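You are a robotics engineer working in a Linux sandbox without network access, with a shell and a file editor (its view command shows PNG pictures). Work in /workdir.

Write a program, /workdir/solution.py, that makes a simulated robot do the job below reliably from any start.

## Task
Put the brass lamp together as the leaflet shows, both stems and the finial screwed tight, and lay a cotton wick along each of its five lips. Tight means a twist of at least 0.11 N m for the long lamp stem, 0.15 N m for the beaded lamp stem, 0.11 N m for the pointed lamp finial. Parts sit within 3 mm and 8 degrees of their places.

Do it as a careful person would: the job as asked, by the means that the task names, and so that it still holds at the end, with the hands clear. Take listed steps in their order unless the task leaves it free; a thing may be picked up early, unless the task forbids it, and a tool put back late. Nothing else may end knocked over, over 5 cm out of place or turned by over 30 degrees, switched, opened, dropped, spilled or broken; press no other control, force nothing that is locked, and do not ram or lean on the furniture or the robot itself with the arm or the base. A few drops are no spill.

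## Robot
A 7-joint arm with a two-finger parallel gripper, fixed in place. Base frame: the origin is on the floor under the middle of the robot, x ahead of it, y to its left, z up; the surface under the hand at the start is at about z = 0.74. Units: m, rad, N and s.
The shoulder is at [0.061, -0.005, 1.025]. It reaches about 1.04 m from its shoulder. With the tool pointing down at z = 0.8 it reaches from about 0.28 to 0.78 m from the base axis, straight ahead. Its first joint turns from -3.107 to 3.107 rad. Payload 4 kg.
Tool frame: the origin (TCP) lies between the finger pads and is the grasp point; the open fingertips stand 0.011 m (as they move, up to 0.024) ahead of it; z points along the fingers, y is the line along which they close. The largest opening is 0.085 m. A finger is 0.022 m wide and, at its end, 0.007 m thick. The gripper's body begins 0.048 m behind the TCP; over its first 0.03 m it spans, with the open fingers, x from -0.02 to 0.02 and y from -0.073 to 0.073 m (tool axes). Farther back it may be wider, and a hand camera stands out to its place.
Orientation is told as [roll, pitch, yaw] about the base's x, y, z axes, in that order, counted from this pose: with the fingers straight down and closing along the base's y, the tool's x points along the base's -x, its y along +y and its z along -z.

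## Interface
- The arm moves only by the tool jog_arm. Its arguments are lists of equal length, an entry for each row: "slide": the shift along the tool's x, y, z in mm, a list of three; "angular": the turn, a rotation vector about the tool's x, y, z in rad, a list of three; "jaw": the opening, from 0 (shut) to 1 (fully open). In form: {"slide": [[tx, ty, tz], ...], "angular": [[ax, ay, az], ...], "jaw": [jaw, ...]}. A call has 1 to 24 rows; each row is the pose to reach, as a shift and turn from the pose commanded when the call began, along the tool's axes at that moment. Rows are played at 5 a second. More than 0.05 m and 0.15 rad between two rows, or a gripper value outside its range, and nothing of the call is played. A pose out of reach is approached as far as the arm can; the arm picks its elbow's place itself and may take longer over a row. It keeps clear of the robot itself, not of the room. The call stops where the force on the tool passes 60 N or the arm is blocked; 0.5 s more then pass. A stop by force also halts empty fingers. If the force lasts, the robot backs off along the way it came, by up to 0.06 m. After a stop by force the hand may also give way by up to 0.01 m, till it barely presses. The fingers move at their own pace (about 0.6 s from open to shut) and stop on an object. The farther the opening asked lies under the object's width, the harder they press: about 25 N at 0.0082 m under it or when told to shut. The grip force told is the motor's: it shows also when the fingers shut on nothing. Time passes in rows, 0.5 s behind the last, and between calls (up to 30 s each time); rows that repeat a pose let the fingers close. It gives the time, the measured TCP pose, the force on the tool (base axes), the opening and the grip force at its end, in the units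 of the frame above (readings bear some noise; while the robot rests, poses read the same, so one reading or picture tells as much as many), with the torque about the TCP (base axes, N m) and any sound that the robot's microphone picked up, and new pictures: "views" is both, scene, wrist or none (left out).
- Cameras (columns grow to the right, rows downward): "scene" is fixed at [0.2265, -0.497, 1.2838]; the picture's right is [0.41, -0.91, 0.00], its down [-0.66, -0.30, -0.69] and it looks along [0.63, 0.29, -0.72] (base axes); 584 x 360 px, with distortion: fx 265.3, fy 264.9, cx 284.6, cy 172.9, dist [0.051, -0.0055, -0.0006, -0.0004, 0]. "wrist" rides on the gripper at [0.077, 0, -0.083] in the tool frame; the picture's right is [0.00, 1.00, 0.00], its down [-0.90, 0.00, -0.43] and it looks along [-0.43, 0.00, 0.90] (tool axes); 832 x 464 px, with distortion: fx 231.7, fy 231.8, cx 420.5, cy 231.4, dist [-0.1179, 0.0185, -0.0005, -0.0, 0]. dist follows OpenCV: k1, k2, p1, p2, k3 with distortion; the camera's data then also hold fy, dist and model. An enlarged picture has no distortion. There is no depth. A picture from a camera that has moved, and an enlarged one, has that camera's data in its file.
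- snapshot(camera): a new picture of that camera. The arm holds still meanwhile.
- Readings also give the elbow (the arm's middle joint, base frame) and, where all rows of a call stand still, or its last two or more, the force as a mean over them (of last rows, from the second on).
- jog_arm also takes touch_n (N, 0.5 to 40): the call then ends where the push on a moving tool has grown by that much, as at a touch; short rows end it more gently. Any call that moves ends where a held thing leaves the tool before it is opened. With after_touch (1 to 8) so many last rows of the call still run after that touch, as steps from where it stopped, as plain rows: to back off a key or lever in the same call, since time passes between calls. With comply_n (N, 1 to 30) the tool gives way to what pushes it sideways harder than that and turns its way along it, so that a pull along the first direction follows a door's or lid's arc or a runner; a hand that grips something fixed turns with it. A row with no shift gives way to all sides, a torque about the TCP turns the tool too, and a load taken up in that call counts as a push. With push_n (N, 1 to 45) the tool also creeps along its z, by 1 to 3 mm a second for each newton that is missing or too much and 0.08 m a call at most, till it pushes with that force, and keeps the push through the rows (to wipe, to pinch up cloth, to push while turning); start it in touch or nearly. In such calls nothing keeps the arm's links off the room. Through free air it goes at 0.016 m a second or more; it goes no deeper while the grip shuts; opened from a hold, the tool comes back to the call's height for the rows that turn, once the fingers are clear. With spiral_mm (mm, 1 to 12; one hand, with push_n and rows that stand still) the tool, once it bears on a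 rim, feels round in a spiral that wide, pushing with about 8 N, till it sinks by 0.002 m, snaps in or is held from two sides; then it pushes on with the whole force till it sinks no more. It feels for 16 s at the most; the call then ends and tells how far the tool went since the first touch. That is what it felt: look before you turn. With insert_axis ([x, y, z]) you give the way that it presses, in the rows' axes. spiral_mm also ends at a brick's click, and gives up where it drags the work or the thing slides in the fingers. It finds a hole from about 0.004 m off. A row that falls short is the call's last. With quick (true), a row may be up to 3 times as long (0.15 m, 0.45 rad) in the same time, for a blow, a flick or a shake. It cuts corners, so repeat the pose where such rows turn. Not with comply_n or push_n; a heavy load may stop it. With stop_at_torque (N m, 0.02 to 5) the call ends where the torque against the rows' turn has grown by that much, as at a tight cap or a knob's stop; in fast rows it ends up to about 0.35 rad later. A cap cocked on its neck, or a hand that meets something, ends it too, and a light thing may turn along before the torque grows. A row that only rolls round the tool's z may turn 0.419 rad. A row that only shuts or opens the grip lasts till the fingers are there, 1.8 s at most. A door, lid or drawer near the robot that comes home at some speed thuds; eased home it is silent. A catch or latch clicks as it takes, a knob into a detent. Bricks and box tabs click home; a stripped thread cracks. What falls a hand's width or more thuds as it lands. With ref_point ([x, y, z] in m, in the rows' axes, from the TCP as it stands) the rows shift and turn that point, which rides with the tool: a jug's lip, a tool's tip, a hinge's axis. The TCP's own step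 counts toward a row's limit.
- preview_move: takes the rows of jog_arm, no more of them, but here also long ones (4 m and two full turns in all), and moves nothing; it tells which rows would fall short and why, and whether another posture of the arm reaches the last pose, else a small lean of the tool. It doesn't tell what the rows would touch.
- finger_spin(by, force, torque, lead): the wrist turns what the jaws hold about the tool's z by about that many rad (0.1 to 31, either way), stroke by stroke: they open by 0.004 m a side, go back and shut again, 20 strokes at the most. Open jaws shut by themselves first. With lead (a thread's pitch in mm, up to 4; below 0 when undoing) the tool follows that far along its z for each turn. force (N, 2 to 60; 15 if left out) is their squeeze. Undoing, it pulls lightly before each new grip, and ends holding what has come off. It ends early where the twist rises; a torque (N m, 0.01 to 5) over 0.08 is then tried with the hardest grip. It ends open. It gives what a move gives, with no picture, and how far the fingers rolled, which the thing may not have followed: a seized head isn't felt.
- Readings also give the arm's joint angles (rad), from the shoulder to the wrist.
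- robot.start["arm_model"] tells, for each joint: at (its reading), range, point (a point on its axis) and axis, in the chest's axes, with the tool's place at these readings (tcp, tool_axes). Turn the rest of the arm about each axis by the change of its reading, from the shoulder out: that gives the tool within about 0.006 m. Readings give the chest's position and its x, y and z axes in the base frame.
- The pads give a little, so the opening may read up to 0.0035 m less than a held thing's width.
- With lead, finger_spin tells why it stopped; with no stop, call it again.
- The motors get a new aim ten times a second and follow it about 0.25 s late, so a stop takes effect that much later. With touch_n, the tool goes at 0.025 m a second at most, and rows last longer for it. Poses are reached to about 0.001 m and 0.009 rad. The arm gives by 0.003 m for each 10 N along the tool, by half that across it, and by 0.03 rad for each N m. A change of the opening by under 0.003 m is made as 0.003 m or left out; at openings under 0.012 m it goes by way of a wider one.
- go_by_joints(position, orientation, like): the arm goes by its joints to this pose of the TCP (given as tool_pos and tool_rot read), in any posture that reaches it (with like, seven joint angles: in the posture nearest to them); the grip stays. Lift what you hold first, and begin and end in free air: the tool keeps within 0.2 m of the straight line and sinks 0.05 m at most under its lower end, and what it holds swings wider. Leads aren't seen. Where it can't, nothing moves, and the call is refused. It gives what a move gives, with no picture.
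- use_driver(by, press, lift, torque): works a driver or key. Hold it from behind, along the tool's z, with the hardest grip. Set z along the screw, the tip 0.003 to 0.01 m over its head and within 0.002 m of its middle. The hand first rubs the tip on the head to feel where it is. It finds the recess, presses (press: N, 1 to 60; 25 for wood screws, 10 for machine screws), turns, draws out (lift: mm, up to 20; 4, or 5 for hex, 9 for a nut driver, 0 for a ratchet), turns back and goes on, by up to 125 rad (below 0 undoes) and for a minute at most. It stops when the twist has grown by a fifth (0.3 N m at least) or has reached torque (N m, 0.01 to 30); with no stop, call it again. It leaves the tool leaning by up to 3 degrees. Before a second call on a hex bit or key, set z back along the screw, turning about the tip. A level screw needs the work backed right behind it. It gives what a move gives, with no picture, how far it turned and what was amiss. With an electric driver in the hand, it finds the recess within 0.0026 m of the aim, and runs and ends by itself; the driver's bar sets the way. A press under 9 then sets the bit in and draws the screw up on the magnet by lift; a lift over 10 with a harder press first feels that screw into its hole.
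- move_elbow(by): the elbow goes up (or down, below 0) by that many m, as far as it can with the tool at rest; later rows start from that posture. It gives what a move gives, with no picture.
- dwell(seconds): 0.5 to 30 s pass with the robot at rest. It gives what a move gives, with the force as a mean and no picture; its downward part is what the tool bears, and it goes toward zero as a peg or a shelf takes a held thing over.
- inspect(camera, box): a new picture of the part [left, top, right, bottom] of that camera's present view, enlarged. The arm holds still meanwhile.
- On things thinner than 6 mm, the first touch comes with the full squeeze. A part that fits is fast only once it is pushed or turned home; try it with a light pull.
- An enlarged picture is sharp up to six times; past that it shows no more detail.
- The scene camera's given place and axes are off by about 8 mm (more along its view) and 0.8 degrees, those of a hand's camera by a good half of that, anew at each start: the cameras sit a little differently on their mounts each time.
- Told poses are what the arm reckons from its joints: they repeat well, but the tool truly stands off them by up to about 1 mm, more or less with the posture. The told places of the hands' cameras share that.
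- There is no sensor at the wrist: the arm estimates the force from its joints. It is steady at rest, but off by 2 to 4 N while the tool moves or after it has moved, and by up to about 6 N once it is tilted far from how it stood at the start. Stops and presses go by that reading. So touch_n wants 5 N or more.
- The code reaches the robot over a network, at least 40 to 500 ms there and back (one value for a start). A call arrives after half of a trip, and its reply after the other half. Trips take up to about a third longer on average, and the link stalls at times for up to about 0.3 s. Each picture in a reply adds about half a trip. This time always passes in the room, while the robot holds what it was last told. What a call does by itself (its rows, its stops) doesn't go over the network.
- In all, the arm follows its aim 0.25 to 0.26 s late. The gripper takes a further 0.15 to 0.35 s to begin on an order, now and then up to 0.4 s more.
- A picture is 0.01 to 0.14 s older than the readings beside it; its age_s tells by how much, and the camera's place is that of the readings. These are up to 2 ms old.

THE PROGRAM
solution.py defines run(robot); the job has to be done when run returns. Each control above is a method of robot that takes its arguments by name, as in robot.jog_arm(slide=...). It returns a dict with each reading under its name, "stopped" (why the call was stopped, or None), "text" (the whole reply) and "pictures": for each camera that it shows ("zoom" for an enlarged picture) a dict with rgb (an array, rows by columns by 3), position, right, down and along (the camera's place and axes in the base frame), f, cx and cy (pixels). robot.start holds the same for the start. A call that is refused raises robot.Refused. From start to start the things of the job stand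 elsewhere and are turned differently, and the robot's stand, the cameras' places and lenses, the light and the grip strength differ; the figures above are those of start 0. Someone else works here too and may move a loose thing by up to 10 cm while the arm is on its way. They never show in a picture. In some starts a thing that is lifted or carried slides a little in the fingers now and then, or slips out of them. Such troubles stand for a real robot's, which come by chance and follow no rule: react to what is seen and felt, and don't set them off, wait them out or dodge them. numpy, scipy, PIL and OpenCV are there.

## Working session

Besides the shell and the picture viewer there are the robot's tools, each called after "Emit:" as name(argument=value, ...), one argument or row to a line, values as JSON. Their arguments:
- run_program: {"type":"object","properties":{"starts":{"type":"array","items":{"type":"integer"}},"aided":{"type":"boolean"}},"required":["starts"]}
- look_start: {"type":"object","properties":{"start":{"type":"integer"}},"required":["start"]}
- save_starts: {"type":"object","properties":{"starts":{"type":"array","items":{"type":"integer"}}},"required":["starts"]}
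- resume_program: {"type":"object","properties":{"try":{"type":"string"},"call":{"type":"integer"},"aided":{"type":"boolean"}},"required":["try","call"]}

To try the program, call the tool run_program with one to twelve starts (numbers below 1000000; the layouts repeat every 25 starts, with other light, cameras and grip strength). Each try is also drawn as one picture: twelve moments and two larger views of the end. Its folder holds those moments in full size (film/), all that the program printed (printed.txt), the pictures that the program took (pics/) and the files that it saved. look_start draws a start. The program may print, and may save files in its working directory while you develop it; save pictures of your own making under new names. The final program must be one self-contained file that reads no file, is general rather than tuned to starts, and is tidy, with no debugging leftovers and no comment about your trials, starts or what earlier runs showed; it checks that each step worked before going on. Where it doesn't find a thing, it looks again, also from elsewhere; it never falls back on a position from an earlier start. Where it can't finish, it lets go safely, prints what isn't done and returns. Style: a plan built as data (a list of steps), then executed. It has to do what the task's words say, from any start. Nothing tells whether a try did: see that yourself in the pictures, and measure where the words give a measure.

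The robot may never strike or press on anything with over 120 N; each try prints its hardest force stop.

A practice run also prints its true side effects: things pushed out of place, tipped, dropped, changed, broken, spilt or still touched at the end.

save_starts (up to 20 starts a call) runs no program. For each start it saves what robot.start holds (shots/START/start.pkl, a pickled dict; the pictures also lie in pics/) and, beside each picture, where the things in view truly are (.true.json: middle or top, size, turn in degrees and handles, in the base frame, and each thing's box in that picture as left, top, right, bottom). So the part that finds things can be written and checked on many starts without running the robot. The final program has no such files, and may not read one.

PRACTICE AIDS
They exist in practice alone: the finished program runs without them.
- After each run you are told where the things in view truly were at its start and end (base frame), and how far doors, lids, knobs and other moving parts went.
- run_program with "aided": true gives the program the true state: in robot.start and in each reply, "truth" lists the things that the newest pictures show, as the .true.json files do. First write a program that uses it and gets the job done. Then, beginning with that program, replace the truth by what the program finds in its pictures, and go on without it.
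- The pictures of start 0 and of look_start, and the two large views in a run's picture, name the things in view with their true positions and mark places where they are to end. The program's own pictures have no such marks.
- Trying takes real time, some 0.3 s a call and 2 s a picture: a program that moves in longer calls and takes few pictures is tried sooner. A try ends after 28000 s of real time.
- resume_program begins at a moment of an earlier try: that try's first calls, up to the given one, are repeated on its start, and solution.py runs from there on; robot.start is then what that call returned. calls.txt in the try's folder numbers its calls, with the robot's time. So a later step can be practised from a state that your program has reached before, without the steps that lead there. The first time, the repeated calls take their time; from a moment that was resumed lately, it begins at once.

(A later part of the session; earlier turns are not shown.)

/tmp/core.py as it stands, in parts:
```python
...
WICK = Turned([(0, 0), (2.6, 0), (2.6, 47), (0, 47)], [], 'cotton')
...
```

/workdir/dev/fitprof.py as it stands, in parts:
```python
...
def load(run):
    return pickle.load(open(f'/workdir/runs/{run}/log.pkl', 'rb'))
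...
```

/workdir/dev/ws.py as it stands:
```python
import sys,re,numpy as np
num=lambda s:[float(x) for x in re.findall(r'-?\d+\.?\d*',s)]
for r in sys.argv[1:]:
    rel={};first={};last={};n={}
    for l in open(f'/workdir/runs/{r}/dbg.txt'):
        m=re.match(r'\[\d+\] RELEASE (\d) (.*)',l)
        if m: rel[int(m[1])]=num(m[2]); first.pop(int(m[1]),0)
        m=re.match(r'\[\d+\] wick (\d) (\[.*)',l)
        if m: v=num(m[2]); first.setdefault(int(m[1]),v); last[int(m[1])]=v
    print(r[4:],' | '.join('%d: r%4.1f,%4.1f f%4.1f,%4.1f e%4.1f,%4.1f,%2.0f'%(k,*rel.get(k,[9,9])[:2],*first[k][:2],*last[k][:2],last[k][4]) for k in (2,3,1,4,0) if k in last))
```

```bash
cd /workdir; cat dev/tools.py | head -80; grep -nE "=====|measure|sight WICK|wickhold \[|INHAND|\] wick [0-9]|RELEASE" runs/041_start26/dbg.txt | sed -n '/===== 8/,$p' | cut -c1-170 | head -70
```

```text
import sys, pickle; sys.path.insert(0, '/workdir/dev')
import numpy as np, cv2
np.set_printoptions(suppress=True, precision=3, linewidth=170)
def hand_of(r, V):
    return V.Pose(r['tool_pos'], V.Rotation.from_euler('xyz', r['tool_rot']).as_matrix() @ V.FINGERS_DOWN)
def draw(V, view, items, crop=None, screens=()):
    im = view.rgb.copy()
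    if crop:
        c = view.project(items[0][1].apply([0, 0, items[0][0].height / 2])); s = crop[1]
        M = np.array([[s, 0, crop[0] / 2 - s * c[0]], [0, s, crop[0] / 2 - s * c[1]]]); im = cv2.warpAffine(im, M, (crop[0], crop[0]), flags=cv2.INTER_CUBIC)
    else: M = np.array([[1., 0, 0], [0, 1, 0]])
    for shape, pose in items:
        p, px, n = V.outline(view, shape, pose, screens)
        if not len(p): continue
        d, w = view.edges(px, n, 2.0)
        for q, dd, ww in zip(px @ M[:, :2].T + M[:, 2], d, w):
            cv2.circle(im, (int(q[0] * 16), int(q[1] * 16)), 16, (0, 255, 255) if abs(dd) < 0.9 and ww > 0.3 else (255, 0, 255), -1, cv2.LINE_AA, 4)
    return im[::-1, ::-1].copy()
def mont(ims, cols, out='/tmp/a.png', sc=1.0, labels=None):
    h = max(i.shape[0] for i in ims); w = max(i.shape[1] for i in ims)
    M = np.zeros((-(-len(ims) // cols) * h, cols * w, 3), np.uint8)
    for k, im in enumerate(ims):
        im = im.copy()
        if labels: cv2.putText(im, str(labels[k]), (3, 16), 0, 0.55, (0, 255, 0), 2)
        M[k // cols * h:k // cols * h + im.shape[0], k % cols * w:k % cols * w + im.shape[1]] = im
    if sc != 1: M = cv2.resize(M, None, fx=sc, fy=sc, interpolation=cv2.INTER_AREA)
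    cv2.imwrite(out, M[:, :, ::-1])
def run_views(V, run, kind='*', grey=(1, 1, 1)):
    import glob, json
    out = {}
    for f in sorted(glob.glob(f'/workdir/runs/{run}/pics/*_{kind}.json')):
        if 'true' in f or 'scene' in f: continue
        j = json.load(open(f)); j['rgb'] = cv2.imread(f.replace('.json', '.png'))[:, :, ::-1]; out[int(f.split('/')[-1][:3])] = j
    return out
def by_call(V, run, state):
    """call number -> View (with the mount of the state file)"""
    import glob, json
    calls = [int(l.split()[0]) for l in open(f'/workdir/runs/{run}/calls.txt') if l.split()[-1] in ('inspect', 'snapshot')]
    files = sorted((f for f in glob.glob(f'/workdir/runs/{run}/pics/*.json') if 'true' not in f and 'scene' not in f), key=lambda f: int(f.split('/')[-1].split('_')[0]))
    st = pickle.load(open(state, 'rb'))
    class R: start = st['start']
    arm = V.Arm(R); off = arm.view(st['start']['pictures']['wrist']).told.p - arm.lens.told.p
    def get(k):
        f = dict(zip(calls[::-1], files[::-1]))[k]; j = json.load(open(f)); j['rgb'] = cv2.imread(f.replace('.json', '.png'))[:, :, ::-1]
        v = V.View(j, None, 0.085, arm.grey); v.camera = v.told @ V.Pose(*st['mount']); return v
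    return get
163:[235] ===== 8 lay a wick along lip 1 t 827.3 cpu 20 q [-0.16  0.63  0.11  0.9  -0.06  1.62  0.07]
166:[239] wick 2 NONE true [-279.39  205.72 -146.08]
176:[256] sight WICK q0.86 n73 x1 [ 648.1  -426.8   753.91] tilt 83.4 wick [ 0.76 -1.45 -3.4 ] 0
177:[258] sight WICK q0.78 n73 x1 [ 648.08 -425.93  755.4 ] tilt 85.5 wick [ 0.82 -0.51 -2.76] 0
178:[258] measure WICK q0.87 n146 x1 [ 647.93 -429.26  756.58] tilt 98.0 wick [ 0.87 -3.98 -6.68] 0
180:[265]    INHAND cotton wick [ 6.38 -0.16 18.22] tilt 0 by [0. 0. 0.] z 807 dt 0.0
184:[270]    wickhold [ 4.93  0.   26.45] [ 4.93  0.   26.45] [56.43 -0.   -9.97]
185:[274] RELEASE 2 [0.9  0.02 3.07] [57.3   0.25 -0.01] roll -0.1
189:[280] wick 2 [ 1.82 -0.13 -0.36] [57.3  -0.36  0.29] true [ 2.45 -0.32  0.34]
190:[280] ===== 9 lay a wick along lip 2 t 899.5 cpu 24 q [-0.38  0.47 -0.37  1.22  0.17  1.48  2.31]
193:[285] wick 3 NONE true [-25.81 -39.33   5.19]
194:[288] sight WICK q0.85 n73 x1 [ 602.34 -424.09  754.84] tilt 89.5 wick [-0.02  2.41 -4.95] 0
195:[290] sight WICK q0.88 n73 x1 [ 602.74 -424.03  755.6 ] tilt 87.9 wick [ 0.44  2.45 -3.53] 0
196:[290] measure WICK q0.92 n146 x1 [ 602.79 -425.84  758.54] tilt 88.9 wick [ 0.5   0.65 -1.02] 0
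198:[297]    INHAND cotton wick [ 2.66  0.33 18.94] tilt 33 by [0. 0. 0.] z 810 dt 0.0
202:[303]    wickhold [ 2.57  0.   21.42] [ 1.58  0.   21.59] [-56.44   0.     9.87]
203:[307] RELEASE 3 [ 1.48 -0.23  7.72] [-57.3    0.04   0.11] roll 0.3
207:[313] wick 3 [ 0.01 -0.66 -0.07] [57.3  -0.01  0.36] true [ 1.22 -0.99  0.55]
208:[313] ===== 10 lay a wick along lip 3 t 963.0 cpu 25 q [ 0.13  0.48  0.66  1.25 -0.28  1.51 -2.25]
211:[317] wick 1 NONE true [-25.37  39.14   5.12]
212:[320] sight WICK q0.86 n73 x1 [ 554.54 -423.35  751.66] tilt 84.1 wick [-1.16  4.02 -5.92] 0
213:[322] sight WICK q0.85 n73 x1 [ 556.98 -422.41  753.15] tilt 86.1 wick [ 0.67  5.04 -5.24] 0
214:[322] measure WICK q0.93 n146 x1 [ 557.   -427.47  760.53] tilt 90.6 wick [0.65 0.03 0.29] 0
216:[331]    INHAND cotton wick [ 2.76  0.11 21.03] tilt 11 by [0. 0. 0.] z 811 dt 0.0
220:[337]    wickhold [ 2.39  0.   20.79] [ 2.55  0.   20.77] [-56.48  -0.     9.64]
221:[340] RELEASE 1 [ 2.03 -0.02  8.47] [-57.3   -0.1   -0.06] roll -0.2
225:[346] wick 1 [-1.44  1.72  0.07] [57.29 -0.73  0.85] true [-1.02  1.47  0.94]
226:[346] ===== 11 lay a wick along lip 4 t 1029.2 cpu 27 q [-0.23  0.56 -0.17  1.03  0.09  1.55  1.11]
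229:[350] wick 4 NONE true [-26.75 -37.2    5.36]
232:[358] sight WICK q0.84 n73 x1 [ 694.84 -426.81  757.82] tilt 90.0 wick [ 0.63 -1.32 -2.19] 0
233:[360] sight WICK q0.82 n73 x1 [ 694.65 -427.21  758.6 ] tilt 90.5 wick [ 0.49 -1.71 -1.59] 0
234:[360] measure WICK q0.87 n146 x1 [ 694.68 -425.61  759.65] tilt 89.3 wick [ 0.48 -0.11 -0.04] 0
236:[367]    INHAND cotton wick [ 1.95  0.33 21.27] tilt 1 by [0. 0. 0.] z 811 dt 0.0
240:[373]    wickhold [ 2.23  0.   21.85] [ 2.36 -0.   21.81] [ 54.53  -0.   -17.58]
241:[376] RELEASE 4 [2.17 0.35 9.29] [57.3   0.14  0.11] roll 0.0
245:[382] wick 4 [-0.83  0.24  0.14] [57.29 -0.77  0.29] true [-0.45  0.36  0.84]
246:[382] ===== 12 lay a wick along lip 5 t 1099.9 cpu 36 q [-0.11  0.56  0.34  1.05 -0.18  1.56 -1.08]
247:[385] sight WICK q0.85 n73 x1 [ 741.03 -427.72  757.71] tilt 90.1 wick [ 0.76 -3.22 -2.33] 0
248:[387] sight WICK q0.78 n73 x1 [ 740.98 -426.34  759.15] tilt 91.8 wick [ 0.83 -1.85 -1.57] 0
249:[387] measure WICK q0.84 n146 x1 [ 741.33 -429.1   756.96] tilt 94.5 wick [ 1.3  -4.67 -4.89] 0
252:[394]    INHAND cotton wick [ 6.34 -0.42 20.14] tilt 25 by [0. 0. 0.] z 812 dt 0.0
256:[400]    wickhold [ 4.29  0.   27.44] [ 1.99 -0.   28.02] [ 55.57   0.   -13.96]
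257:[403] RELEASE 0 [ 0.41 -0.17  2.33] [57.3   0.05 -0.05] roll 0.1
261:[409] wick 0 [ 4.83  0.6  -0.94] [57.3   0.13  0.12] true [5.52 0.26 0.83]
267:[423] wick 0 [ 0.55 -0.39 -0.16] [57.3  -0.55  0.35] true [ 0.21 -0.78  0.73]
268:[423] ===== 13 see that every wick lies in its place t 1186.5 cpu 42 q [-0.18  0.62  0.07  0.93 -0.04  1.59  0.02]
271:[426] wick 0 [ 0.62 -0.35 -0.17] [57.3  -0.53  0.39] true [ 0.23 -0.77  0.72]
274:[429] wick 1 [-0.28  1.39  0.14] [57.3  0.1  0.1] true [-2.55  1.83  0.19]
277:[432] wick 2 [ 0.62 -0.11 -0.12] [57.3  -0.37  0.02] true [0.6  0.11 0.66]
280:[437] wick 3 [-1.51 -0.9   0.23] [57.3  -0.17  0.35] true [-0.95 -1.42  0.93]
283:[440] wick 4 [-1.34 -0.03  0.22] [57.29 -0.9   0.39] true [-1.67 -0.14  1.05]
```

```bash
cd /workdir; grep -E "REACH" runs/041_start26/dbg.txt | cut -c1-900; grep -B6 -A6 "is not where it was" runs/041_start27/dbg.txt | cut -c1-170 | head -40;  grep -B6 -A6 "is not where it was" runs/041_start31/dbg.txt | cut -c1-170 | head -40
```

```text
[100] jog_arm STOP None {'t': 291.8, 'tool_pos': [0.7127, 0.1553, 0.9275], 'wrist_force': [-0.8, 0.0, 1.7], 'width': 0.0412} REACH out of reach, approached as far as the arm can: row 21 (row 21: joint 1 at its end (1 is at the shoulder); short by 0.017 m and 0.122 rad)[3.065, -1.236, 1.665, 0.693, 1.326, 1.758, 1.508][0.4549, -0.0177, 1.169][0.014, -0.042, -1.014]
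[101] jog_arm STOP None {'t': 293.0, 'tool_pos': [0.7126, 0.1536, 0.9341], 'wrist_force': [-0.5, -0.9, 1.9], 'width': 0.0412} REACH out of reach, approached as far as the arm can: row 2 (row 2: joint 1 at its end (1 is at the shoulder); short by 0.009 m and 0.0 rad)[3.065, -1.222, 1.684, 0.684, 1.304, 1.758, 1.517][0.4531, -0.0181, 1.1749][0.016, -0.042, -1.016]
[235] identify WICK q0.70 n73 x12 [ 747.   -278.02  759.36] tilt 92.3 wick [ 0.16 -1.54 -1.57] 0
[236] identify WICK q0.77 n73 x12 [ 700.77 -278.5   758.35] tilt 90.1 wick [-0.14 -2.   -1.67] 0
[237] identify WICK q0.83 n73 x1 [ 654.53 -280.88  754.33] tilt 89.9 wick [-0.38 -4.38 -5.62] 0
[239] identify WICK q0.76 n73 x1 [ 607.8  -281.08  753.82] tilt 89.6 wick [-1.18 -4.58 -6.  ] 0
[240] identify WICK q0.61 n73 x22 [588.13 122.68 776.74] tilt 129.7 foot [-67.83  83.17  -3.27] 0
[242] identify WICK q0.78 n73 x1 [ 560.8  -281.21  753.4 ] tilt 88.9 wick [-2.11 -4.71 -6.16] 0
[245] TROUBLE sight the wick 4 is not where it was
[245] sight WICK q0.88 n73 x1 [ 700.48 -276.55  759.14] tilt 89.5 wick [-0.48 -0.05 -0.65] 0
[245] TROUBLE measure the wick 4 is not where it was
[245] TROUBLE lay a wick along lip 1 the wick 4 is not where it was
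[246] ===== 8 lay a wick along lip 1 t 783.1 cpu 29 q [-0.37  1.12  0.28  0.47 -0.4   1.64 -1.09]
[250] sight_lamp LAMP7 q0.65 n698 x21 [642.48  50.11 739.33] tilt 0.2 foot [ 0.53 -0.82 -0.67] 0
[251] in_lip WICK q0.19 n73 x3 [615.28  58.72 947.87] tilt 80.2 bowl [-48.35  13.25  -1.13] 0
[251] wick 2 NONE true [-198.24  277.4  -160.47]
[253] sight WICK q0.81 n73 x1 [ 606.08 -281.84  753.42] tilt 91.3 wick [-3.04 -5.34 -7.13] 0
[255] sight WICK q0.81 n73 x1 [ 608.92 -280.73  755.67] tilt 93.4 wick [ 0.04 -4.27 -5.72] 0
--
[344] in_lip WICK q0.22 n73 x3 [653.41  39.57 947.71] tilt 80.2 bowl [ 18.34 -38.19  -1.3 ] 0
[344] wick 4 NONE true [-26.22 -36.71   4.81]
[349] identify WICK q0.81 n73 x1 [ 701.46 -280.68  754.98] tilt 91.0 wick [ 0.55 -4.18 -5.44] 0
[350] identify WICK q0.82 n73 x1 [ 654.81 -280.9   754.33] tilt 90.3 wick [-0.13 -4.4  -5.78] 0
[353] identify WICK q0.83 n73 x10 [650.5   72.23 964.86] tilt 114.6 wick [1.69 5.35 3.06] 64
[354] identify WICK q0.78 n72 x6 [594.38  10.2  948.19] tilt 90.5 wick [-0.34 -0.04 -4.04] 64
[357] TROUBLE sight the wick 5 is not where it was
[357] sight WICK q0.88 n73 x1 [ 700.71 -275.4   756.09] tilt 88.2 wick [-0.27  1.09 -3.18] 0
[357] TROUBLE measure the wick 5 is not where it was
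[357] TROUBLE lay a wick along lip 4 the wick 5 is not where it was
[358] ===== 11 lay a wick along lip 4 t 1010.0 cpu 68 q [-0.37  1.11  0.24  0.49 -0.35  1.62 -1.09]
[360] sight_lamp LAMP7 q0.57 n705 x21 [642.22  51.13 739.45] tilt 0.1 foot [ 0.17  0.14 -0.55] 0
[361] in_lip WICK q0.15 n73 x3 [656.86  28.83 947.72] tilt 80.3 bowl [ 22.15 -48.8   -1.3 ] 0
[361] wick 4 NONE true [-24.85 -36.27   4.57]
[366] identify WICK q0.77 n73 x5 [ 700.82 -277.96  759.25] tilt 91.8 wick [-0.03 -1.47 -1.5 ] 0
[368] identify WICK q0.82 n73 x1 [ 654.64 -280.88  754.21] tilt 89.8 wick [-0.29 -4.38 -5.71] 0
--
[473] sight_lamp LAMP7 q0.56 n692 x21 [642.33  50.61 739.37] tilt 0.1 foot [ 0.33 -0.35 -0.63] 0
[474] in_lip WICK q0.77 n73 x1 [632.51  41.41 947.16] tilt 79.3 wick [ 0.28  0.04 -0.49] 64
[474] wick 3 [-2.5   0.97  0.25] [57.29  0.48  0.94] true [-2.19  0.81  0.68]
[476] sight_lamp LAMP7 q0.59 n707 x21 [642.24  50.89 739.45] tilt 0.1 foot [ 0.19 -0.09 -0.55] 0
[477] in_lip WICK q0.81 n73 x1 [648.27  36.96 947.37] tilt 79.7 wick [-0.17 -0.52 -0.41] 116
[477] wick 4 [-0.57  0.98 -0.01] [57.3   0.16  0.6 ] true [-0.91  1.33  0.46]
[380] identify WICK q0.77 n73 x1 [ 554.62 -434.97  753.81] tilt 91.1 wick [-1.7  -7.49 -6.65] 0
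[381] identify WICK q0.67 n73 x12 [ 546.95 -300.5   755.77] tilt 83.6 wick [ -9.92 126.86  -1.6 ] 0
[382] identify WICK q0.57 n74 x22 [ 650.49 -117.    959.42] tilt 88.8 bowl [38.15  4.27  6.91] 0
[383] identify WICK q0.81 n73 x7 [597.87 -94.93 949.85] tilt 76.9 wick [0.94 1.11 3.18] 11
[384] identify WICK q0.52 n73 x22 [ 598.32 -167.86  954.41] tilt 73.5 bowl [  9.39 -31.36   8.09] 0
[385] identify WICK q0.59 n74 x22 [579.77 -99.43 945.83] tilt 89.5 wick [-2.3  -2.28 -5.96] 11
[388] TROUBLE sight the wick 5 is not where it was
[388] sight WICK q0.88 n73 x1 [ 555.18 -425.38  754.17] tilt 89.3 wick [-1.35  2.11 -5.56] 0
[388] TROUBLE measure the wick 5 is not where it was
[388] TROUBLE lay a wick along lip 4 the wick 5 is not where it was
[389] ===== 11 lay a wick along lip 4 t 979.2 cpu 28 q [-0.62  1.11  0.37  0.52 -0.43  1.65 -0.8 ]
[391] sight_lamp LAMP7 q0.68 n584 x21 [ 589.46 -109.22  738.75] tilt 0.1 foot [-0.51 -0.22 -1.25] 0
[392] in_lip WICK q0.37 n73 x3 [ 594.07 -136.15  947.27] tilt 80.2 bowl [  5.21 -45.28  -1.74] 0
[392] wick 4 NONE true [-26.33 -36.6    5.4 ]
[395] identify WICK q0.81 n73 x1 [ 601.5  -435.24  753.06] tilt 89.7 wick [-0.76 -6.75 -6.83] 0
[396] identify WICK q0.77 n73 x1 [ 554.57 -434.38  753.16] tilt 90.0 wick [-1.63 -6.9  -6.83] 0
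--
[412] RELEASE 4 [1.99 0.01 7.89] [-57.3   -0.15  -0.11] roll 0.2
[413]    jaws 12.0 -> 11.7 [ 594.2 -143.9  980.2]
[417] sight_lamp LAMP7 q0.69 n593 x1 [ 589.61 -109.23  738.8 ] tilt 0.1 foot [-0.36 -0.24 -1.2 ] 0
[418] in_lip WICK q0.77 n73 x1 [ 592.09 -125.01  946.75] tilt 79.3 wick [ 0.35 -0.87 -0.9 ] 64
[418] wick 4 [-0.33  0.67  0.02] [57.28  1.1   0.93] true [-1.08  0.43  1.06]
[418] ===== 12 lay a wick along lip 5 t 1027.3 cpu 34 q [-0.08  0.62  0.42  0.96 -0.23  1.6  -1.03]
[420] TROUBLE sight the wick 4 is not where it was
[420] sight WICK q0.85 n73 x1 [ 554.72 -424.24  753.72] tilt 88.7 wick [-1.55  3.24 -5.77] 0
[420] TROUBLE measure the wick 4 is not where it was
[420] TROUBLE lay a wick along lip 5 the wick 4 is not where it was
[421] ===== 12 lay a wick along lip 5 t 1035.1 cpu 35 q [-0.63  1.1   0.35  0.53 -0.43  1.66 -0.8 ]
[424] sight_lamp LAMP7 q0.71 n599 x1 [ 589.04 -109.67  738.81] tilt 0.0 foot [-0.96 -0.67 -1.19] 0
[425] in_lip WICK q0.17 n73 x3 [ 615.1  -114.4   947.16] tilt 80.3 bowl [47.69 -5.48 -1.86] 0
[425] wick 0 NONE true [-25.81 -35.5    5.31]
[429] identify WICK q0.75 n73 x1 [ 554.7  -434.53  753.93] tilt 91.3 wick [-1.62 -7.05 -6.61] 0
[432] sight WICK q0.84 n73 x1 [ 554.6  -424.39  754.01] tilt 89.6 wick [-1.83  3.11 -5.82] 0
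--
[470] sight_lamp LAMP7 q0.74 n596 x1 [ 589.89 -109.27  738.88] tilt 0.1 foot [-0.09 -0.28 -1.12] 0
[471] in_lip WICK q0.81 n73 x1 [ 576.47 -117.09  947.11] tilt 80.0 wick [-0.67 -0.52 -0.81] 11
[471] wick 3 [-0.47  0.77  0.13] [57.29 -1.03  0.25] true [-1.15  0.59  1.07]
[473] sight_lamp LAMP7 q0.67 n593 x21 [ 589.71 -108.94  738.82] tilt 0.1 foot [-0.26  0.05 -1.18] 0
[474] in_lip WICK q0.78 n73 x1 [ 592.08 -124.47  946.76] tilt 79.3 wick [ 0.32 -0.33 -0.87] 64
[474] wick 4 [-0.62  0.6   0.1 ] [57.28  1.02  0.99] true [-0.83  0.33  1.02]
```

```bash
cd /workdir; grep -E "=====|TROUBLE|REACH" runs/041_start26/dbg.txt | cut -c1-170 | head -24; grep -n "go_by" runs/041_start26/calls.txt; sed -n 92,112p runs/041_start26/calls.txt; echo; for r in runs/041*; do grep -E "=====" $r/dbg.txt | sed -E 's/.*q \[//; s/\]//' | awk -v r=$r '{if ($2<mn||NR==1) mn=$2; a=$3<0?-$3:$3; if (a>mx) mx=a} END{print r, "min q2", mn, "max |q3|", mx}'; done
```

```text
[0] ===== 0 find the parts t 0.0 cpu 0 q [ 2.18 -0.58  1.41  1.65  0.57  1.59  2.35]
[10] ===== 1 calibrate the camera t 7.9 cpu 3 q [ 2.75 -0.58  2.42  1.05  0.37  1.63 -0.22]
[31] ===== 2 screw the long stem onto the foot t 55.8 cpu 6 q [ 2.37 -0.76  2.34  1.44  0.56  1.18 -2.  ]
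[71] ===== 3 slide the ring on t 234.1 cpu 8 q [ 2.35 -1.05  1.82  1.3   1.    1.5  -0.59]
[99] ===== 4 screw the beaded stem on t 285.5 cpu 9 q [ 2.36 -1.05  1.82  1.29  1.01  1.5  -0.6 ]
[100] jog_arm STOP None {'t': 291.8, 'tool_pos': [0.7127, 0.1553, 0.9275], 'wrist_force': [-0.8, 0.0, 1.7], 'width': 0.0412} REACH out of reach, approached as far as the 
[100] TROUBLE measure a pose is out of reach
[100] TROUBLE screw the beaded stem on a pose is out of reach
[101] jog_arm STOP None {'t': 293.0, 'tool_pos': [0.7126, 0.1536, 0.9341], 'wrist_force': [-0.5, -0.9, 1.9], 'width': 0.0412} REACH out of reach, approached as far as the
[102] ===== 4 screw the beaded stem on t 301.7 cpu 10 q [ 0.07  0.11  0.08  1.38 -0.01  1.65  0.01]
[139] ===== 5 slide the dish on t 475.9 cpu 13 q [-0.17  0.64  0.07  1.07 -0.04  1.44  0.07]
[167] ===== 6 slide the bowl on t 530.3 cpu 15 q [-0.19  0.64  0.05  1.06 -0.03  1.45  0.06]
[196] ===== 7 screw the finial on t 584.4 cpu 16 q [-0.19  0.64  0.04  1.06 -0.02  1.44  0.04]
[235] ===== 8 lay a wick along lip 1 t 827.3 cpu 20 q [-0.16  0.63  0.11  0.9  -0.06  1.62  0.07]
[280] ===== 9 lay a wick along lip 2 t 899.5 cpu 24 q [-0.38  0.47 -0.37  1.22  0.17  1.48  2.31]
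[313] ===== 10 lay a wick along lip 3 t 963.0 cpu 25 q [ 0.13  0.48  0.66  1.25 -0.28  1.51 -2.25]
[346] ===== 11 lay a wick along lip 4 t 1029.2 cpu 27 q [-0.23  0.56 -0.17  1.03  0.09  1.55  1.11]
[382] ===== 12 lay a wick along lip 5 t 1099.9 cpu 36 q [-0.11  0.56  0.34  1.05 -0.18  1.56 -1.08]
[423] ===== 13 see that every wick lies in its place t 1186.5 cpu 42 q [-0.18  0.62  0.07  0.93 -0.04  1.59  0.02]
102:102 301.7 s go_by_joints
92 271.8 s jog_arm
93 276.8 s jog_arm
94 278.6 s jog_arm
95 278.9 s inspect
96 281.1 s jog_arm
97 283.3 s jog_arm
98 285.5 s jog_arm
99 285.8 s inspect
100 291.8 s jog_arm
101 293.0 s jog_arm
102 301.7 s go_by_joints
103 307.6 s jog_arm
104 309.4 s jog_arm
105 309.7 s inspect
106 312.0 s jog_arm
107 312.3 s inspect
108 314.4 s jog_arm
109 316.0 s jog_arm
110 317.6 s jog_arm
111 319.2 s jog_arm
112 323.7 s jog_arm

runs/041_start25 min q2 0.22 max |q3| 0.64
runs/041_start26 min q2 -1.05 max |q3| 2.42
runs/041_start27 min q2 0.23 max |q3| 0.56
runs/041_start28 min q2 0.06 max |q3| 0.66
runs/041_start29 min q2 0.43 max |q3| 0.84
runs/041_start30 min q2 0.29 max |q3| 0.77
runs/041_start31 min q2 0.3 max |q3| 0.7
runs/041_start33 min q2 0.48 max |q3| 0.58
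```

```bash
cd /workdir; cat > /tmp/fp.py <<'E'
import re,glob,numpy as np
T=[];F=[]
for f in glob.glob('/workdir/runs/0[234]*/dbg.txt'):
    for l in open(f):
        m=re.match(r'\[(\d+)\] (identify|sight|in_lip) WICK q([\d.]+) n\d+ x\d+ \[(.*?)\] tilt ([\d.]+) (\w+) \[(.*?)\]',l)
        if m:
            d=np.linalg.norm([float(x) for x in m[7].split()]); q=float(m[3])
            (T if m[6]=='wick' and d<15 else F).append((q,m[2],f.split('/')[-2],m[1],round(d)))
print(len(T),len(F)); print(sorted(F)[::-1][:14]); print(np.percentile([t[0] for t in T],[1,5,10,25,50]))
E
python3 /tmp/fp.py
```

```text
892 137
[(0.86, 'identify', '035_start10', '499', 652), (0.81, 'identify', '041_start25', '269', 15), (0.73, 'sight', '032_start10', '334', 15), (0.7, 'identify', '035_start10', '244', 101), (0.7, 'identify', '024_start8', '703', 944), (0.67, 'identify', '041_start31', '381', 127), (0.65, 'identify', '041_start28', '249', 659), (0.64, 'identify', '041_start26', '249', 115), (0.64, 'identify', '032_start10', '421', 94), (0.63, 'identify', '032_start10', '471', 93), (0.61, 'identify', '041_start27', '240', 107), (0.6, 'identify', '041_start31', '238', 187), (0.6, 'identify', '041_start26', '246', 124), (0.6, 'identify', '035_start10', '389', 698)]
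[0.58   0.68   0.721  0.7575 0.79  ]
```

```bash
cd /workdir; python3 - <<'E'
import pickle,glob,numpy as np
np.set_printoptions(precision=2,suppress=True,linewidth=150)
for f in sorted(glob.glob('shots/*/start.pkl'),key=lambda f:int(f.split('/')[1])):
    s=pickle.load(open(f,'rb')); print(f.split('/')[1], np.array(s['joint angles']), np.array(s['tool_pos']), np.array(s['tool_rot']))
E
for r in runs/0[34]*_start*; do [ -f $r/dbg.txt ] && grep -m1 "===== 0" $r/dbg.txt | sed -E "s|.*q \[|$r [|"; done | awk '$3<0' | head
```

```text
0 [ 0.18  0.56  0.74  1.41 -0.38  1.32 -2.56] [ 0.54 -0.13  0.99] [0. 0. 0.]
1 [-0.26  0.38 -0.92  1.46  0.3   1.45  2.48] [0.45 0.15 1.07] [ 0. -0.  0.]
2 [ 0.85  0.27 -0.03  1.5   0.01  1.38  2.26] [0.33 0.32 1.06] [0. 0. 0.]
3 [-0.33  0.4  -1.09  1.48  0.35  1.48  2.39] [0.43 0.16 1.08] [-0.  0.  0.]
4 [-0.38  0.37  0.43  1.3  -0.15  1.51 -2.35] [ 0.43 -0.28  1.09] [0. 0. 0.]
5 [-0.35  0.41 -1.06  1.54  0.36  1.4   2.4 ] [0.43 0.15 1.05] [ 0.  0. -0.]
6 [-0.47  0.6  -1.14  1.41  0.54  1.47  2.49] [0.51 0.08 1.04] [ 0. -0.  0.]
7 [-0.81  0.28 -0.    1.64  0.    1.22 -2.33] [ 0.34 -0.3   1.01] [0. 0. 0.]
8 [-0.8   0.25  0.    1.44  0.    1.46 -2.34] [ 0.35 -0.3   1.09] [0. 0. 0.]
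9 [-0.99  0.26  0.    1.42 -0.    1.46 -2.14] [ 0.29 -0.35  1.09] [0. 0. 0.]
10 [-0.08  0.4  -0.77  1.39  0.28  1.46  2.46] [0.46 0.18 1.07] [0. 0. 0.]
11 [-0.04  0.26  0.65  1.47 -0.16  1.46 -2.44] [ 0.42 -0.21  1.09] [ 0. -0.  0.]
```

```bash
cd /workdir; grep -E "^\[(49[6-9]|50[0-3])\]" runs/035_start10/dbg.txt | cut -c1-200; ls runs/035_start10/d499*; python3 dev/ws.py 041_start25 041_start26 041_start27 041_start28 041_start29 041_start30 041_start31 041_start33
```

```text
[496] identify WICK q0.38 n73 x8 [634.86 350.38 753.56] tilt 79.9 foot [ 44.92 417.74  -7.32] 0
[497] identify WICK q0.49 n73 x8 [  71.5  -756.17  753.21] tilt 89.9 board [-531.5  -454.67    4.27] 0
[499] identify WICK q0.86 n44 x1 [436.04 596.59 753.39] tilt 89.9 wick [-138.46  605.57 -198.55] 64
[500] identify WICK q0.55 n51 x8 [564.81 -31.93 949.02] tilt 90.3 wick [-4.58  6.91 -3.1 ] 116
[502] sight WICK q0.78 n73 x4 [ 498.11 -135.53  753.51] tilt 98.6 wick [-1.6  -5.28  8.01] 180
runs/035_start10/d499_identify.jpg
start25 2: r 2.1, 0.0 f 1.7, 0.1 e 1.7, 0.1, 1 | 3: r 1.9, 0.3 f 0.8, 0.6 e 0.3, 0.5, 1 | 1: r 2.1,-0.3 f-0.3, 0.8 e-0.3, 0.4, 0 | 4: r 1.7, 0.3 f 1.2, 2.6 e 0.5,-2.1,-2 | 0: r 2.2,-0.3 f 0.4,-0.8 e 0.4,-0.7,-1
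start26 2: r 0.9, 0.0 f 1.8,-0.1 e 0.6,-0.1,-0 | 3: r 1.5,-0.2 f 0.0,-0.7 e-1.5,-0.9,-0 | 1: r 2.0,-0.0 f-1.4, 1.7 e-0.3, 1.4, 0 | 4: r 2.2, 0.3 f-0.8, 0.2 e-1.3,-0.0,-1 | 0: r 0.4,-0.2 f 4.8, 0.6 e 0.6,-0.3,-1
start27 2: r 1.9, 0.0 f 0.5, 1.3 e-1.3, 1.5, 1 | 3: r 1.9, 0.1 f 0.6, 1.4 e-2.5, 1.0, 0 | 1: r 2.0,-0.6 f-0.4,-1.1 e-0.8,-1.4,-1 | 4: r 1.9, 0.2 f 0.1, 2.9 e-0.6, 1.0, 0 | 0: r 2.0,-0.3 f 1.4,-0.8 e 1.4,-0.8,-0
start28 2: r 2.1, 0.5 f 1.0,-1.2 e-0.4,-0.5, 1 | 3: r 1.9, 0.2 f-0.5, 2.3 e-3.3, 1.3, 1 | 1: r 2.1, 0.5 f-0.3, 0.7 e-1.9, 1.0,-1 | 4: r 2.3,-0.2 f-0.2,-0.5 e-1.2,-1.0,-2 | 0: r 2.3,-0.4 f 0.3, 0.3 e 0.2,-0.5,-1
start29 2: r 2.3, 0.3 f 0.6, 0.2 e 0.4, 0.3,-2 | 3: r 2.3, 0.7 f-0.3,-2.0 e-0.6,-1.9, 0 | 1: r 2.5,-0.3 f 0.4,-0.1 e 0.4,-0.2,-1 | 4: r 2.4, 0.1 f-2.0,-0.5 e-2.1,-0.3,-0 | 0: r 2.1, 0.1 f 0.2, 0.6 e 0.2, 0.5,-1
start30 2: r 1.7,-0.3 f 0.3,-0.9 e-0.9,-0.8,-0 | 3: r 1.5, 0.1 f-0.6,-0.7 e-1.6,-0.5, 0 | 1: r 1.8,-0.4 f-0.0,-0.9 e-0.4,-1.0,-1 | 4: r 2.2,-0.1 f-0.1, 0.8 e-0.3, 0.8,-1 | 0: r 1.9,-0.2 f 0.3,-1.6 e 0.3,-1.6,-1
start31 2: r 1.5,-0.4 f 3.3, 1.4 e-1.4,-1.2,-1 | 3: r 1.0,-0.1 f 4.5,-0.2 e-0.5, 0.8,-1 | 1: r 1.2, 0.0 f 2.4,-0.1 e-1.3,-0.0, 0 | 4: r 2.0, 0.0 f-0.3, 0.7 e-0.6, 0.6, 1 | 0: r 2.2, 0.5 f-0.5,-1.4 e-0.6,-1.3,-1
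start33 2: r 1.6, 0.5 f 2.0, 1.5 e-0.2, 0.3,-2 | 3: r 2.1, 0.3 f-0.5, 2.3 e-0.6, 0.8, 1 | 1: r 1.9, 0.2 f 0.5, 0.5 e 0.4, 0.4,-1 | 4: r 1.1, 0.4 f 1.2,-1.0 e 1.0,-1.0,-1 | 0: r 1.4,-0.2 f 2.0, 2.0 e 0.3, 0.8, 0
```

```bash
cd /workdir; cat dev/creep.py | head -30; cat dev/build.py; cat dev/mkresume.py | cut -c1-250; cat dev/p1b_parts.py; grep -E "STOP|jaws|\] wick [0-9]|RELEASE" runs/041_start28/dbg.txt | sed -n '/wick 2 NONE/,$p' | cut -c1-200 | head -70
```

```text
def _creep(job):
    for n in (2, 3): job.lay_wick(n)
    for k in range(5):
        for _ in range(4): job.robot.dwell(seconds=30)
        _log('CREEP t', job.arm.reply['t']); job.in_lip(2); job.in_lip(3)
    for n in (1, 4, 0): job.lay_wick(n)
    for n in range(5): job.in_lip(n)
PLAN = [('c', _step(20, 'c', _creep), ())]
ATTEMPTS = 1
import sys, os
D='/workdir/dev/'
def source(names): return ''.join(open(D+n+'.py').read() for n in names if os.path.exists(D+n+'.py'))
CORE=['p1_vision','p1b_parts','p2_arm','p3_job']
def module():
    import types
    open('/tmp/core.py','w').write(source(CORE)); m=types.ModuleType('V'); exec(compile(source(CORE),'/tmp/core.py','exec'),m.__dict__); return m
if __name__=='__main__':
    open('/workdir/solution.py','w').write(source(CORE+sys.argv[1:])); compile(open('/workdir/solution.py').read(),'s','exec')
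import sys, pickle, base64, zlib
run, k = sys.argv[1], int(sys.argv[2])
st = pickle.load(open(f'/workdir/runs/{run}/state{k}.pkl', 'rb')); st['start']['pictures'].pop('scene', None)
w = st['start']['pictures']['wrist']; w['rgb'] = w['rgb'][::8, ::8].repeat(8, 0).repeat(8, 1)
print('call', st['call'])
open('/workdir/dev/resume.py', 'w').write(f'''
import base64 as _b64, zlib as _zl
_ST = _pickle.loads(_zl.decompress(_b64.b64decode({base64.b64encode(zlib.compress(pickle.dumps(st)))!r})))
PLAN = PLAN[{k}:]; _N[0] = _ST['call']; _init0 = Job.__init__
def _init(self, robot):
    now = robot.start; robot.start = _ST['start']; _init0(self, robot); a = self.arm
    a.note(now if 'tool_pos' in now else robot.dwell(seconds=0.5)); a.aim, a.opening = a.hand, min(a.width, FULL_OPENING); a.mount = Pose(*_ST['mount']); self.table = _ST['table']; self.back = _ST['back']; self.laid = _ST.get('laid', {{}})
    self.shapes = {{k: Stack([(globals()[s], Pose(p, R)) for s, p, R in v]) if isinstance(v, list) else globals()[v] for k, v in _ST['shapes'].items()}}
    self.places = {{k: Pose(*v) for k, v in _ST['places'].items()}}
Job.__init__ = _init
''')


# ---------------------------------------------------------------- the lamp

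FOOT = Turned([(0, 0), (63.6, 0), (63.7, 5.4), (57.9, 7.3), (56.7, 11.2), (40, 19), (24, 27), (17.5, 35), (19.6, 36.3),
               (19.6, 42), (3.9, 42), (3.9, 48.5), (2.9, 49.6), (0, 49.6)], [9])
LONG_STEM = Turned([(0, 0), (16.9, 0), (16.9, 10.7), (11, 14.4), (14.9, 24), (14.9, 40), (9.8, 55.5), (14.9, 60),
                    (14.9, 67.8), (3.9, 68), (3.9, 90.2), (3, 91.5), (0, 91.5)], [2, 8])
RING = Turned([(4.5, 0), (14, 0), (26.1, 2), (28, 4), (28, 12), (26.1, 14), (12, 16), (4.5, 16), (4.5, 0)], [4, 7])
BEADED_STEM = Turned([(0, 0), (14.9, 0), (14.9, 10.8), (10, 14.5), (13.1, 18.6), (9, 23.5), (13.1, 28.7), (9, 34),
                      (13.1, 38.9), (9, 44), (13.9, 48.8), (13.9, 55.8), (3.9, 56), (3.9, 106.2), (3, 107.5),
                      (0, 107.5)], [2, 11])
DISH = Turned([(4.5, 0), (25, 0), (36, 3), (40.1, 8.9), (34, 5), (11.5, 3), (11.5, 18), (4.5, 18), (4.5, 0)], [6, 7])
BOWL = Star([(0, 62.1, 13.5), (2, 61.9, 13.5), (3, 61.7, 13.7), (4, 60.6, 14.3), (5, 59.3, 15.1), (6, 58.1, 15.9),
             (8, 55.6, 16.9), (10, 52.9, 16.9), (12, 50.5, 17), (15, 47.5, 17.2), (18, 45.9, 17.2), (22, 44.2, 17.1),
             (26, 42.8, 17.1), (31, 42, 17.2), (36, 41.6, 17.2)],
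            Turned([(4.5, 0), (11.5, 0), (11.5, 6), (11.5, 26), (4.5, 26), (4.5, 0)], [3, 4]))
FINIAL = Turned([(0, 0), (12.9, 0), (12.9, 10.8), (8.2, 14.3), (13.4, 22), (13.4, 31), (6.6, 43.9), (8, 48.2),
                 (3.9, 54), (0.9, 66), (0, 66)], [2])
WICK = Turned([(0, 0), (2.6, 0), (2.6, 47), (0, 47)], [], 'cotton')
[236] wick 2 NONE true [-185.52  270.41 -162.54]
[258]    jaws 0.0 -> 5.6 [ 651.1 -304.   780.2]
[270] RELEASE 2 [2.07 0.48 8.57] [-57.3    0.11   0.11] roll -0.5
[271]    jaws 12.1 -> 11.9 [570.    8.2 981.5]
[276] wick 2 [ 0.96 -1.23 -0.27] [57.29 -0.7   0.31] true [ 1.93 -1.33  0.09]
[281] wick 3 NONE true [-27.51 -39.14   5.15]
[290]    jaws 0.0 -> 5.6 [ 604.9 -303.6  780.7]
[299] RELEASE 3 [1.85 0.25 9.62] [-57.3   -0.25   0.23] roll 0.2
[300]    jaws 12.1 -> 11.9 [573.8 -35.8 981.4]
[305] wick 3 [-0.5   2.26 -0.03] [57.29  0.38  0.69] true [0.02 1.44 0.42]
[309] wick 1 NONE true [-24.52  38.38   4.63]
[319]    jaws 0.0 -> 5.6 [ 513.4 -303.5  780.8]
[330] RELEASE 1 [2.15 0.47 9.09] [-57.3    0.07  -0.22] roll -0.4
[331]    jaws 12.1 -> 11.9 [609.9  23.7 981.1]
[336] wick 1 [-0.32  0.69 -0.06] [57.26 -1.96  0.59] true [-0.22  1.18  0.46]
[340] wick 4 NONE true [-24.69 -36.71   4.66]
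[351]    jaws 0.0 -> 5.6 [ 693.2 -304.7  780.9]
[360] RELEASE 4 [ 2.28 -0.18  8.95] [-57.3    0.06   0.11] roll 0.1
[361]    jaws 12.1 -> 11.9 [615.6 -46.8 981.4]
[366] wick 4 [-0.19 -0.45 -0.17] [57.29 -0.81  0.97] true [ 0.17 -0.76  0.4 ]
[369] wick 0 NONE true [-27.54  36.8    5.15]
[386]    jaws 0.0 -> 5.6 [ 559.2 -303.8  780.6]
[395] RELEASE 0 [ 2.34 -0.39  8.17] [-57.3   -0.04  -0.02] roll 0.1
[396]    jaws 12.1 -> 11.9 [639.   -9.3 981. ]
[401] wick 0 [ 0.33  0.34 -0.25] [57.29 -0.03  0.83] true [0.37 1.1  0.36]
[404] wick 0 [ 0.4   0.36 -0.25] [57.29  0.06  0.83] true [0.34 1.12 0.37]
[407] wick 1 [-0.68  0.53  0.14] [57.26 -2.15  0.51] true [-0.3   1.21  0.48]
[410] wick 2 [ 0.22 -1.36 -0.07] [57.29 -0.68  0.35] true [ 0.74 -1.04  0.3 ]
[415] wick 3 [-1.69  1.78  0.08] [57.29  0.38  0.7 ] true [-1.19  1.61  0.63]
[420]    jaws 0.0 -> 0.0 [553.6 -54.2 981.1]
[421] jog_arm STOP stopped in row 5: the held thing left the tool; the commanded pose is  {'t': 1079.4, 'tool_pos': [0.5535, -0.0539, 0.9814], 'wrist_force': [-1.8, -0.1, 0.8], 'width': 0.0} 
[423]    jaws 12.0 -> 11.9 [551.  -54.4 981.4]
[425]    jaws 60.0 -> 60.4 [553.4 -54.9 998.2]
[428] wick 3 [-3.13  1.17  0.43] [57.28  1.35  0.94] true [-3.45  1.25  0.  ]
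[431] wick 4 [-1.11 -0.95  0.13] [57.26 -1.9   0.98] true [-1.2  -1.55  0.63]
[436] wick 0 [ 0.14 -0.48 -0.2 ] [57.29 -1.15  0.42] true [-0.32 -0.6   0.48]
[439] wick 1 [-1.99  0.98 -0.  ] [57.29 -0.89  0.74] true [-1.86  1.39  0.74]
[442] wick 2 [-0.39 -0.37 -0.04] [57.29  0.86  0.16] true [-0.21 -0.42  0.46]
[447] wick 3 [-3.21  1.27  0.25] [57.27  1.37  1.  ] true [-3.59  1.13  0.02]
[450] wick 4 [-1.34 -0.79  0.04] [57.27 -1.75  0.97] true [-1.44 -1.14  0.67]
[455] wick 0 [ 0.16 -0.42 -0.12] [57.29 -1.13  0.51] true [-0.25 -0.71  0.47]
[458] wick 1 [-1.95  1.36  0.01] [57.29 -0.89  0.63] true [-1.84  1.19  0.74]
[461] wick 2 [-0.31 -0.44 -0.05] [57.29  0.75  0.19] true [-0.05 -0.48  0.43]
[466] wick 3 [-3.27  1.26  0.45] [57.28  1.33  0.9 ] true [-3.61  1.33  0.03]
[469] wick 4 [-1.12 -1.    0.04] [57.26 -1.88  0.96] true [-1.12 -1.31  0.62]
[474] wick 0 [ 0.15 -0.47 -0.2 ] [57.29 -1.17  0.41] true [-0.27 -0.69  0.47]
[477] wick 1 [-0.2   1.12  0.09] [57.3  -0.51 -0.14] true [-1.75  1.47  0.72]
[480] wick 2 [-0.38 -0.47 -0.04] [57.29  0.85  0.16] true [-0.2  -0.34  0.46]
[485] wick 3 [-3.26  1.24  0.34] [57.27  1.4   0.99] true [-3.43  1.24 -0.  ]
[488] wick 4 [-1.18 -1.02  0.13] [57.26 -1.97  0.94] true [-1.35 -1.4   0.65]
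[493] wick 0 [ 0.31 -0.49 -0.11] [57.29 -1.07  0.48] true [-0.27 -0.68  0.47]
[496] wick 1 [-1.27  1.04  0.  ] [57.29 -0.4   0.75] true [-1.77  1.32  0.73]
[499] wick 2 [-0.33 -0.42 -0.04] [57.29  0.84  0.11] true [-0.19 -0.63  0.46]
[504] wick 3 [-3.22  1.3   0.24] [57.27  1.38  1.03] true [-3.43  1.11 -0.  ]
[507] wick 4 [-1.25 -0.92  0.13] [57.26 -1.83  0.96] true [-1.46 -1.23  0.67]
[512] wick 0 [ 0.25 -0.45 -0.2 ] [57.29 -1.14  0.48] true [-0.31 -0.83  0.48]
[515] wick 1 [-2.    1.    0.01] [57.29 -1.01  0.66] true [-1.63  1.4   0.7 ]
[518] wick 2 [-0.39 -0.63 -0.04] [57.29  0.8   0.11] true [-0.05 -0.55  0.43]
[523] wick 3 [-3.25  1.23  0.25] [57.27  1.37  0.99] true [-3.61  1.21  0.03]
[526] wick 4 [-1.22 -1.    0.03] [57.26 -1.84  1.05] true [-1.42 -1.37  0.67]
[531] wick 0 [ 0.26 -0.48 -0.21] [57.29 -1.12  0.47] true [-0.42 -0.61  0.5 ]
[534] wick 1 [-1.23  1.32  0.17] [57.3  -0.02  0.71] true [-1.54  1.25  0.69]
[537] wick 2 [-0.26 -0.43 -0.05] [57.3  0.7  0.2] true [ 0.05 -0.65  0.42]
[542] wick 3 [-3.22  1.24  0.34] [57.28  1.32  0.99] true [-3.72  1.32  0.05]
[545] wick 4 [-1.16 -0.96  0.03] [57.26 -1.86  0.99] true [-1.18 -1.61  0.63]
[550] wick 0 [ 0.12 -0.46 -0.11] [57.29 -1.19  0.44] true [-0.13 -0.49  0.45]
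[553] wick 1 [-0.44  0.78  0.12] [57.26 -2.17 -0.09] true [-1.77  1.61  0.73]
[556] wick 2 [-0.24 -0.36 -0.05] [57.3   0.73  0.18] true [-0.29 -0.45  0.47]
[561] wick 3 [-3.3   1.18  0.25] [57.27  1.45  1.04] true [-3.47  1.2   0.01]
[564] wick 4 [-1.22 -0.98  0.04] [57.26 -1.82  0.95] true [-1.37 -1.4   0.66]
```

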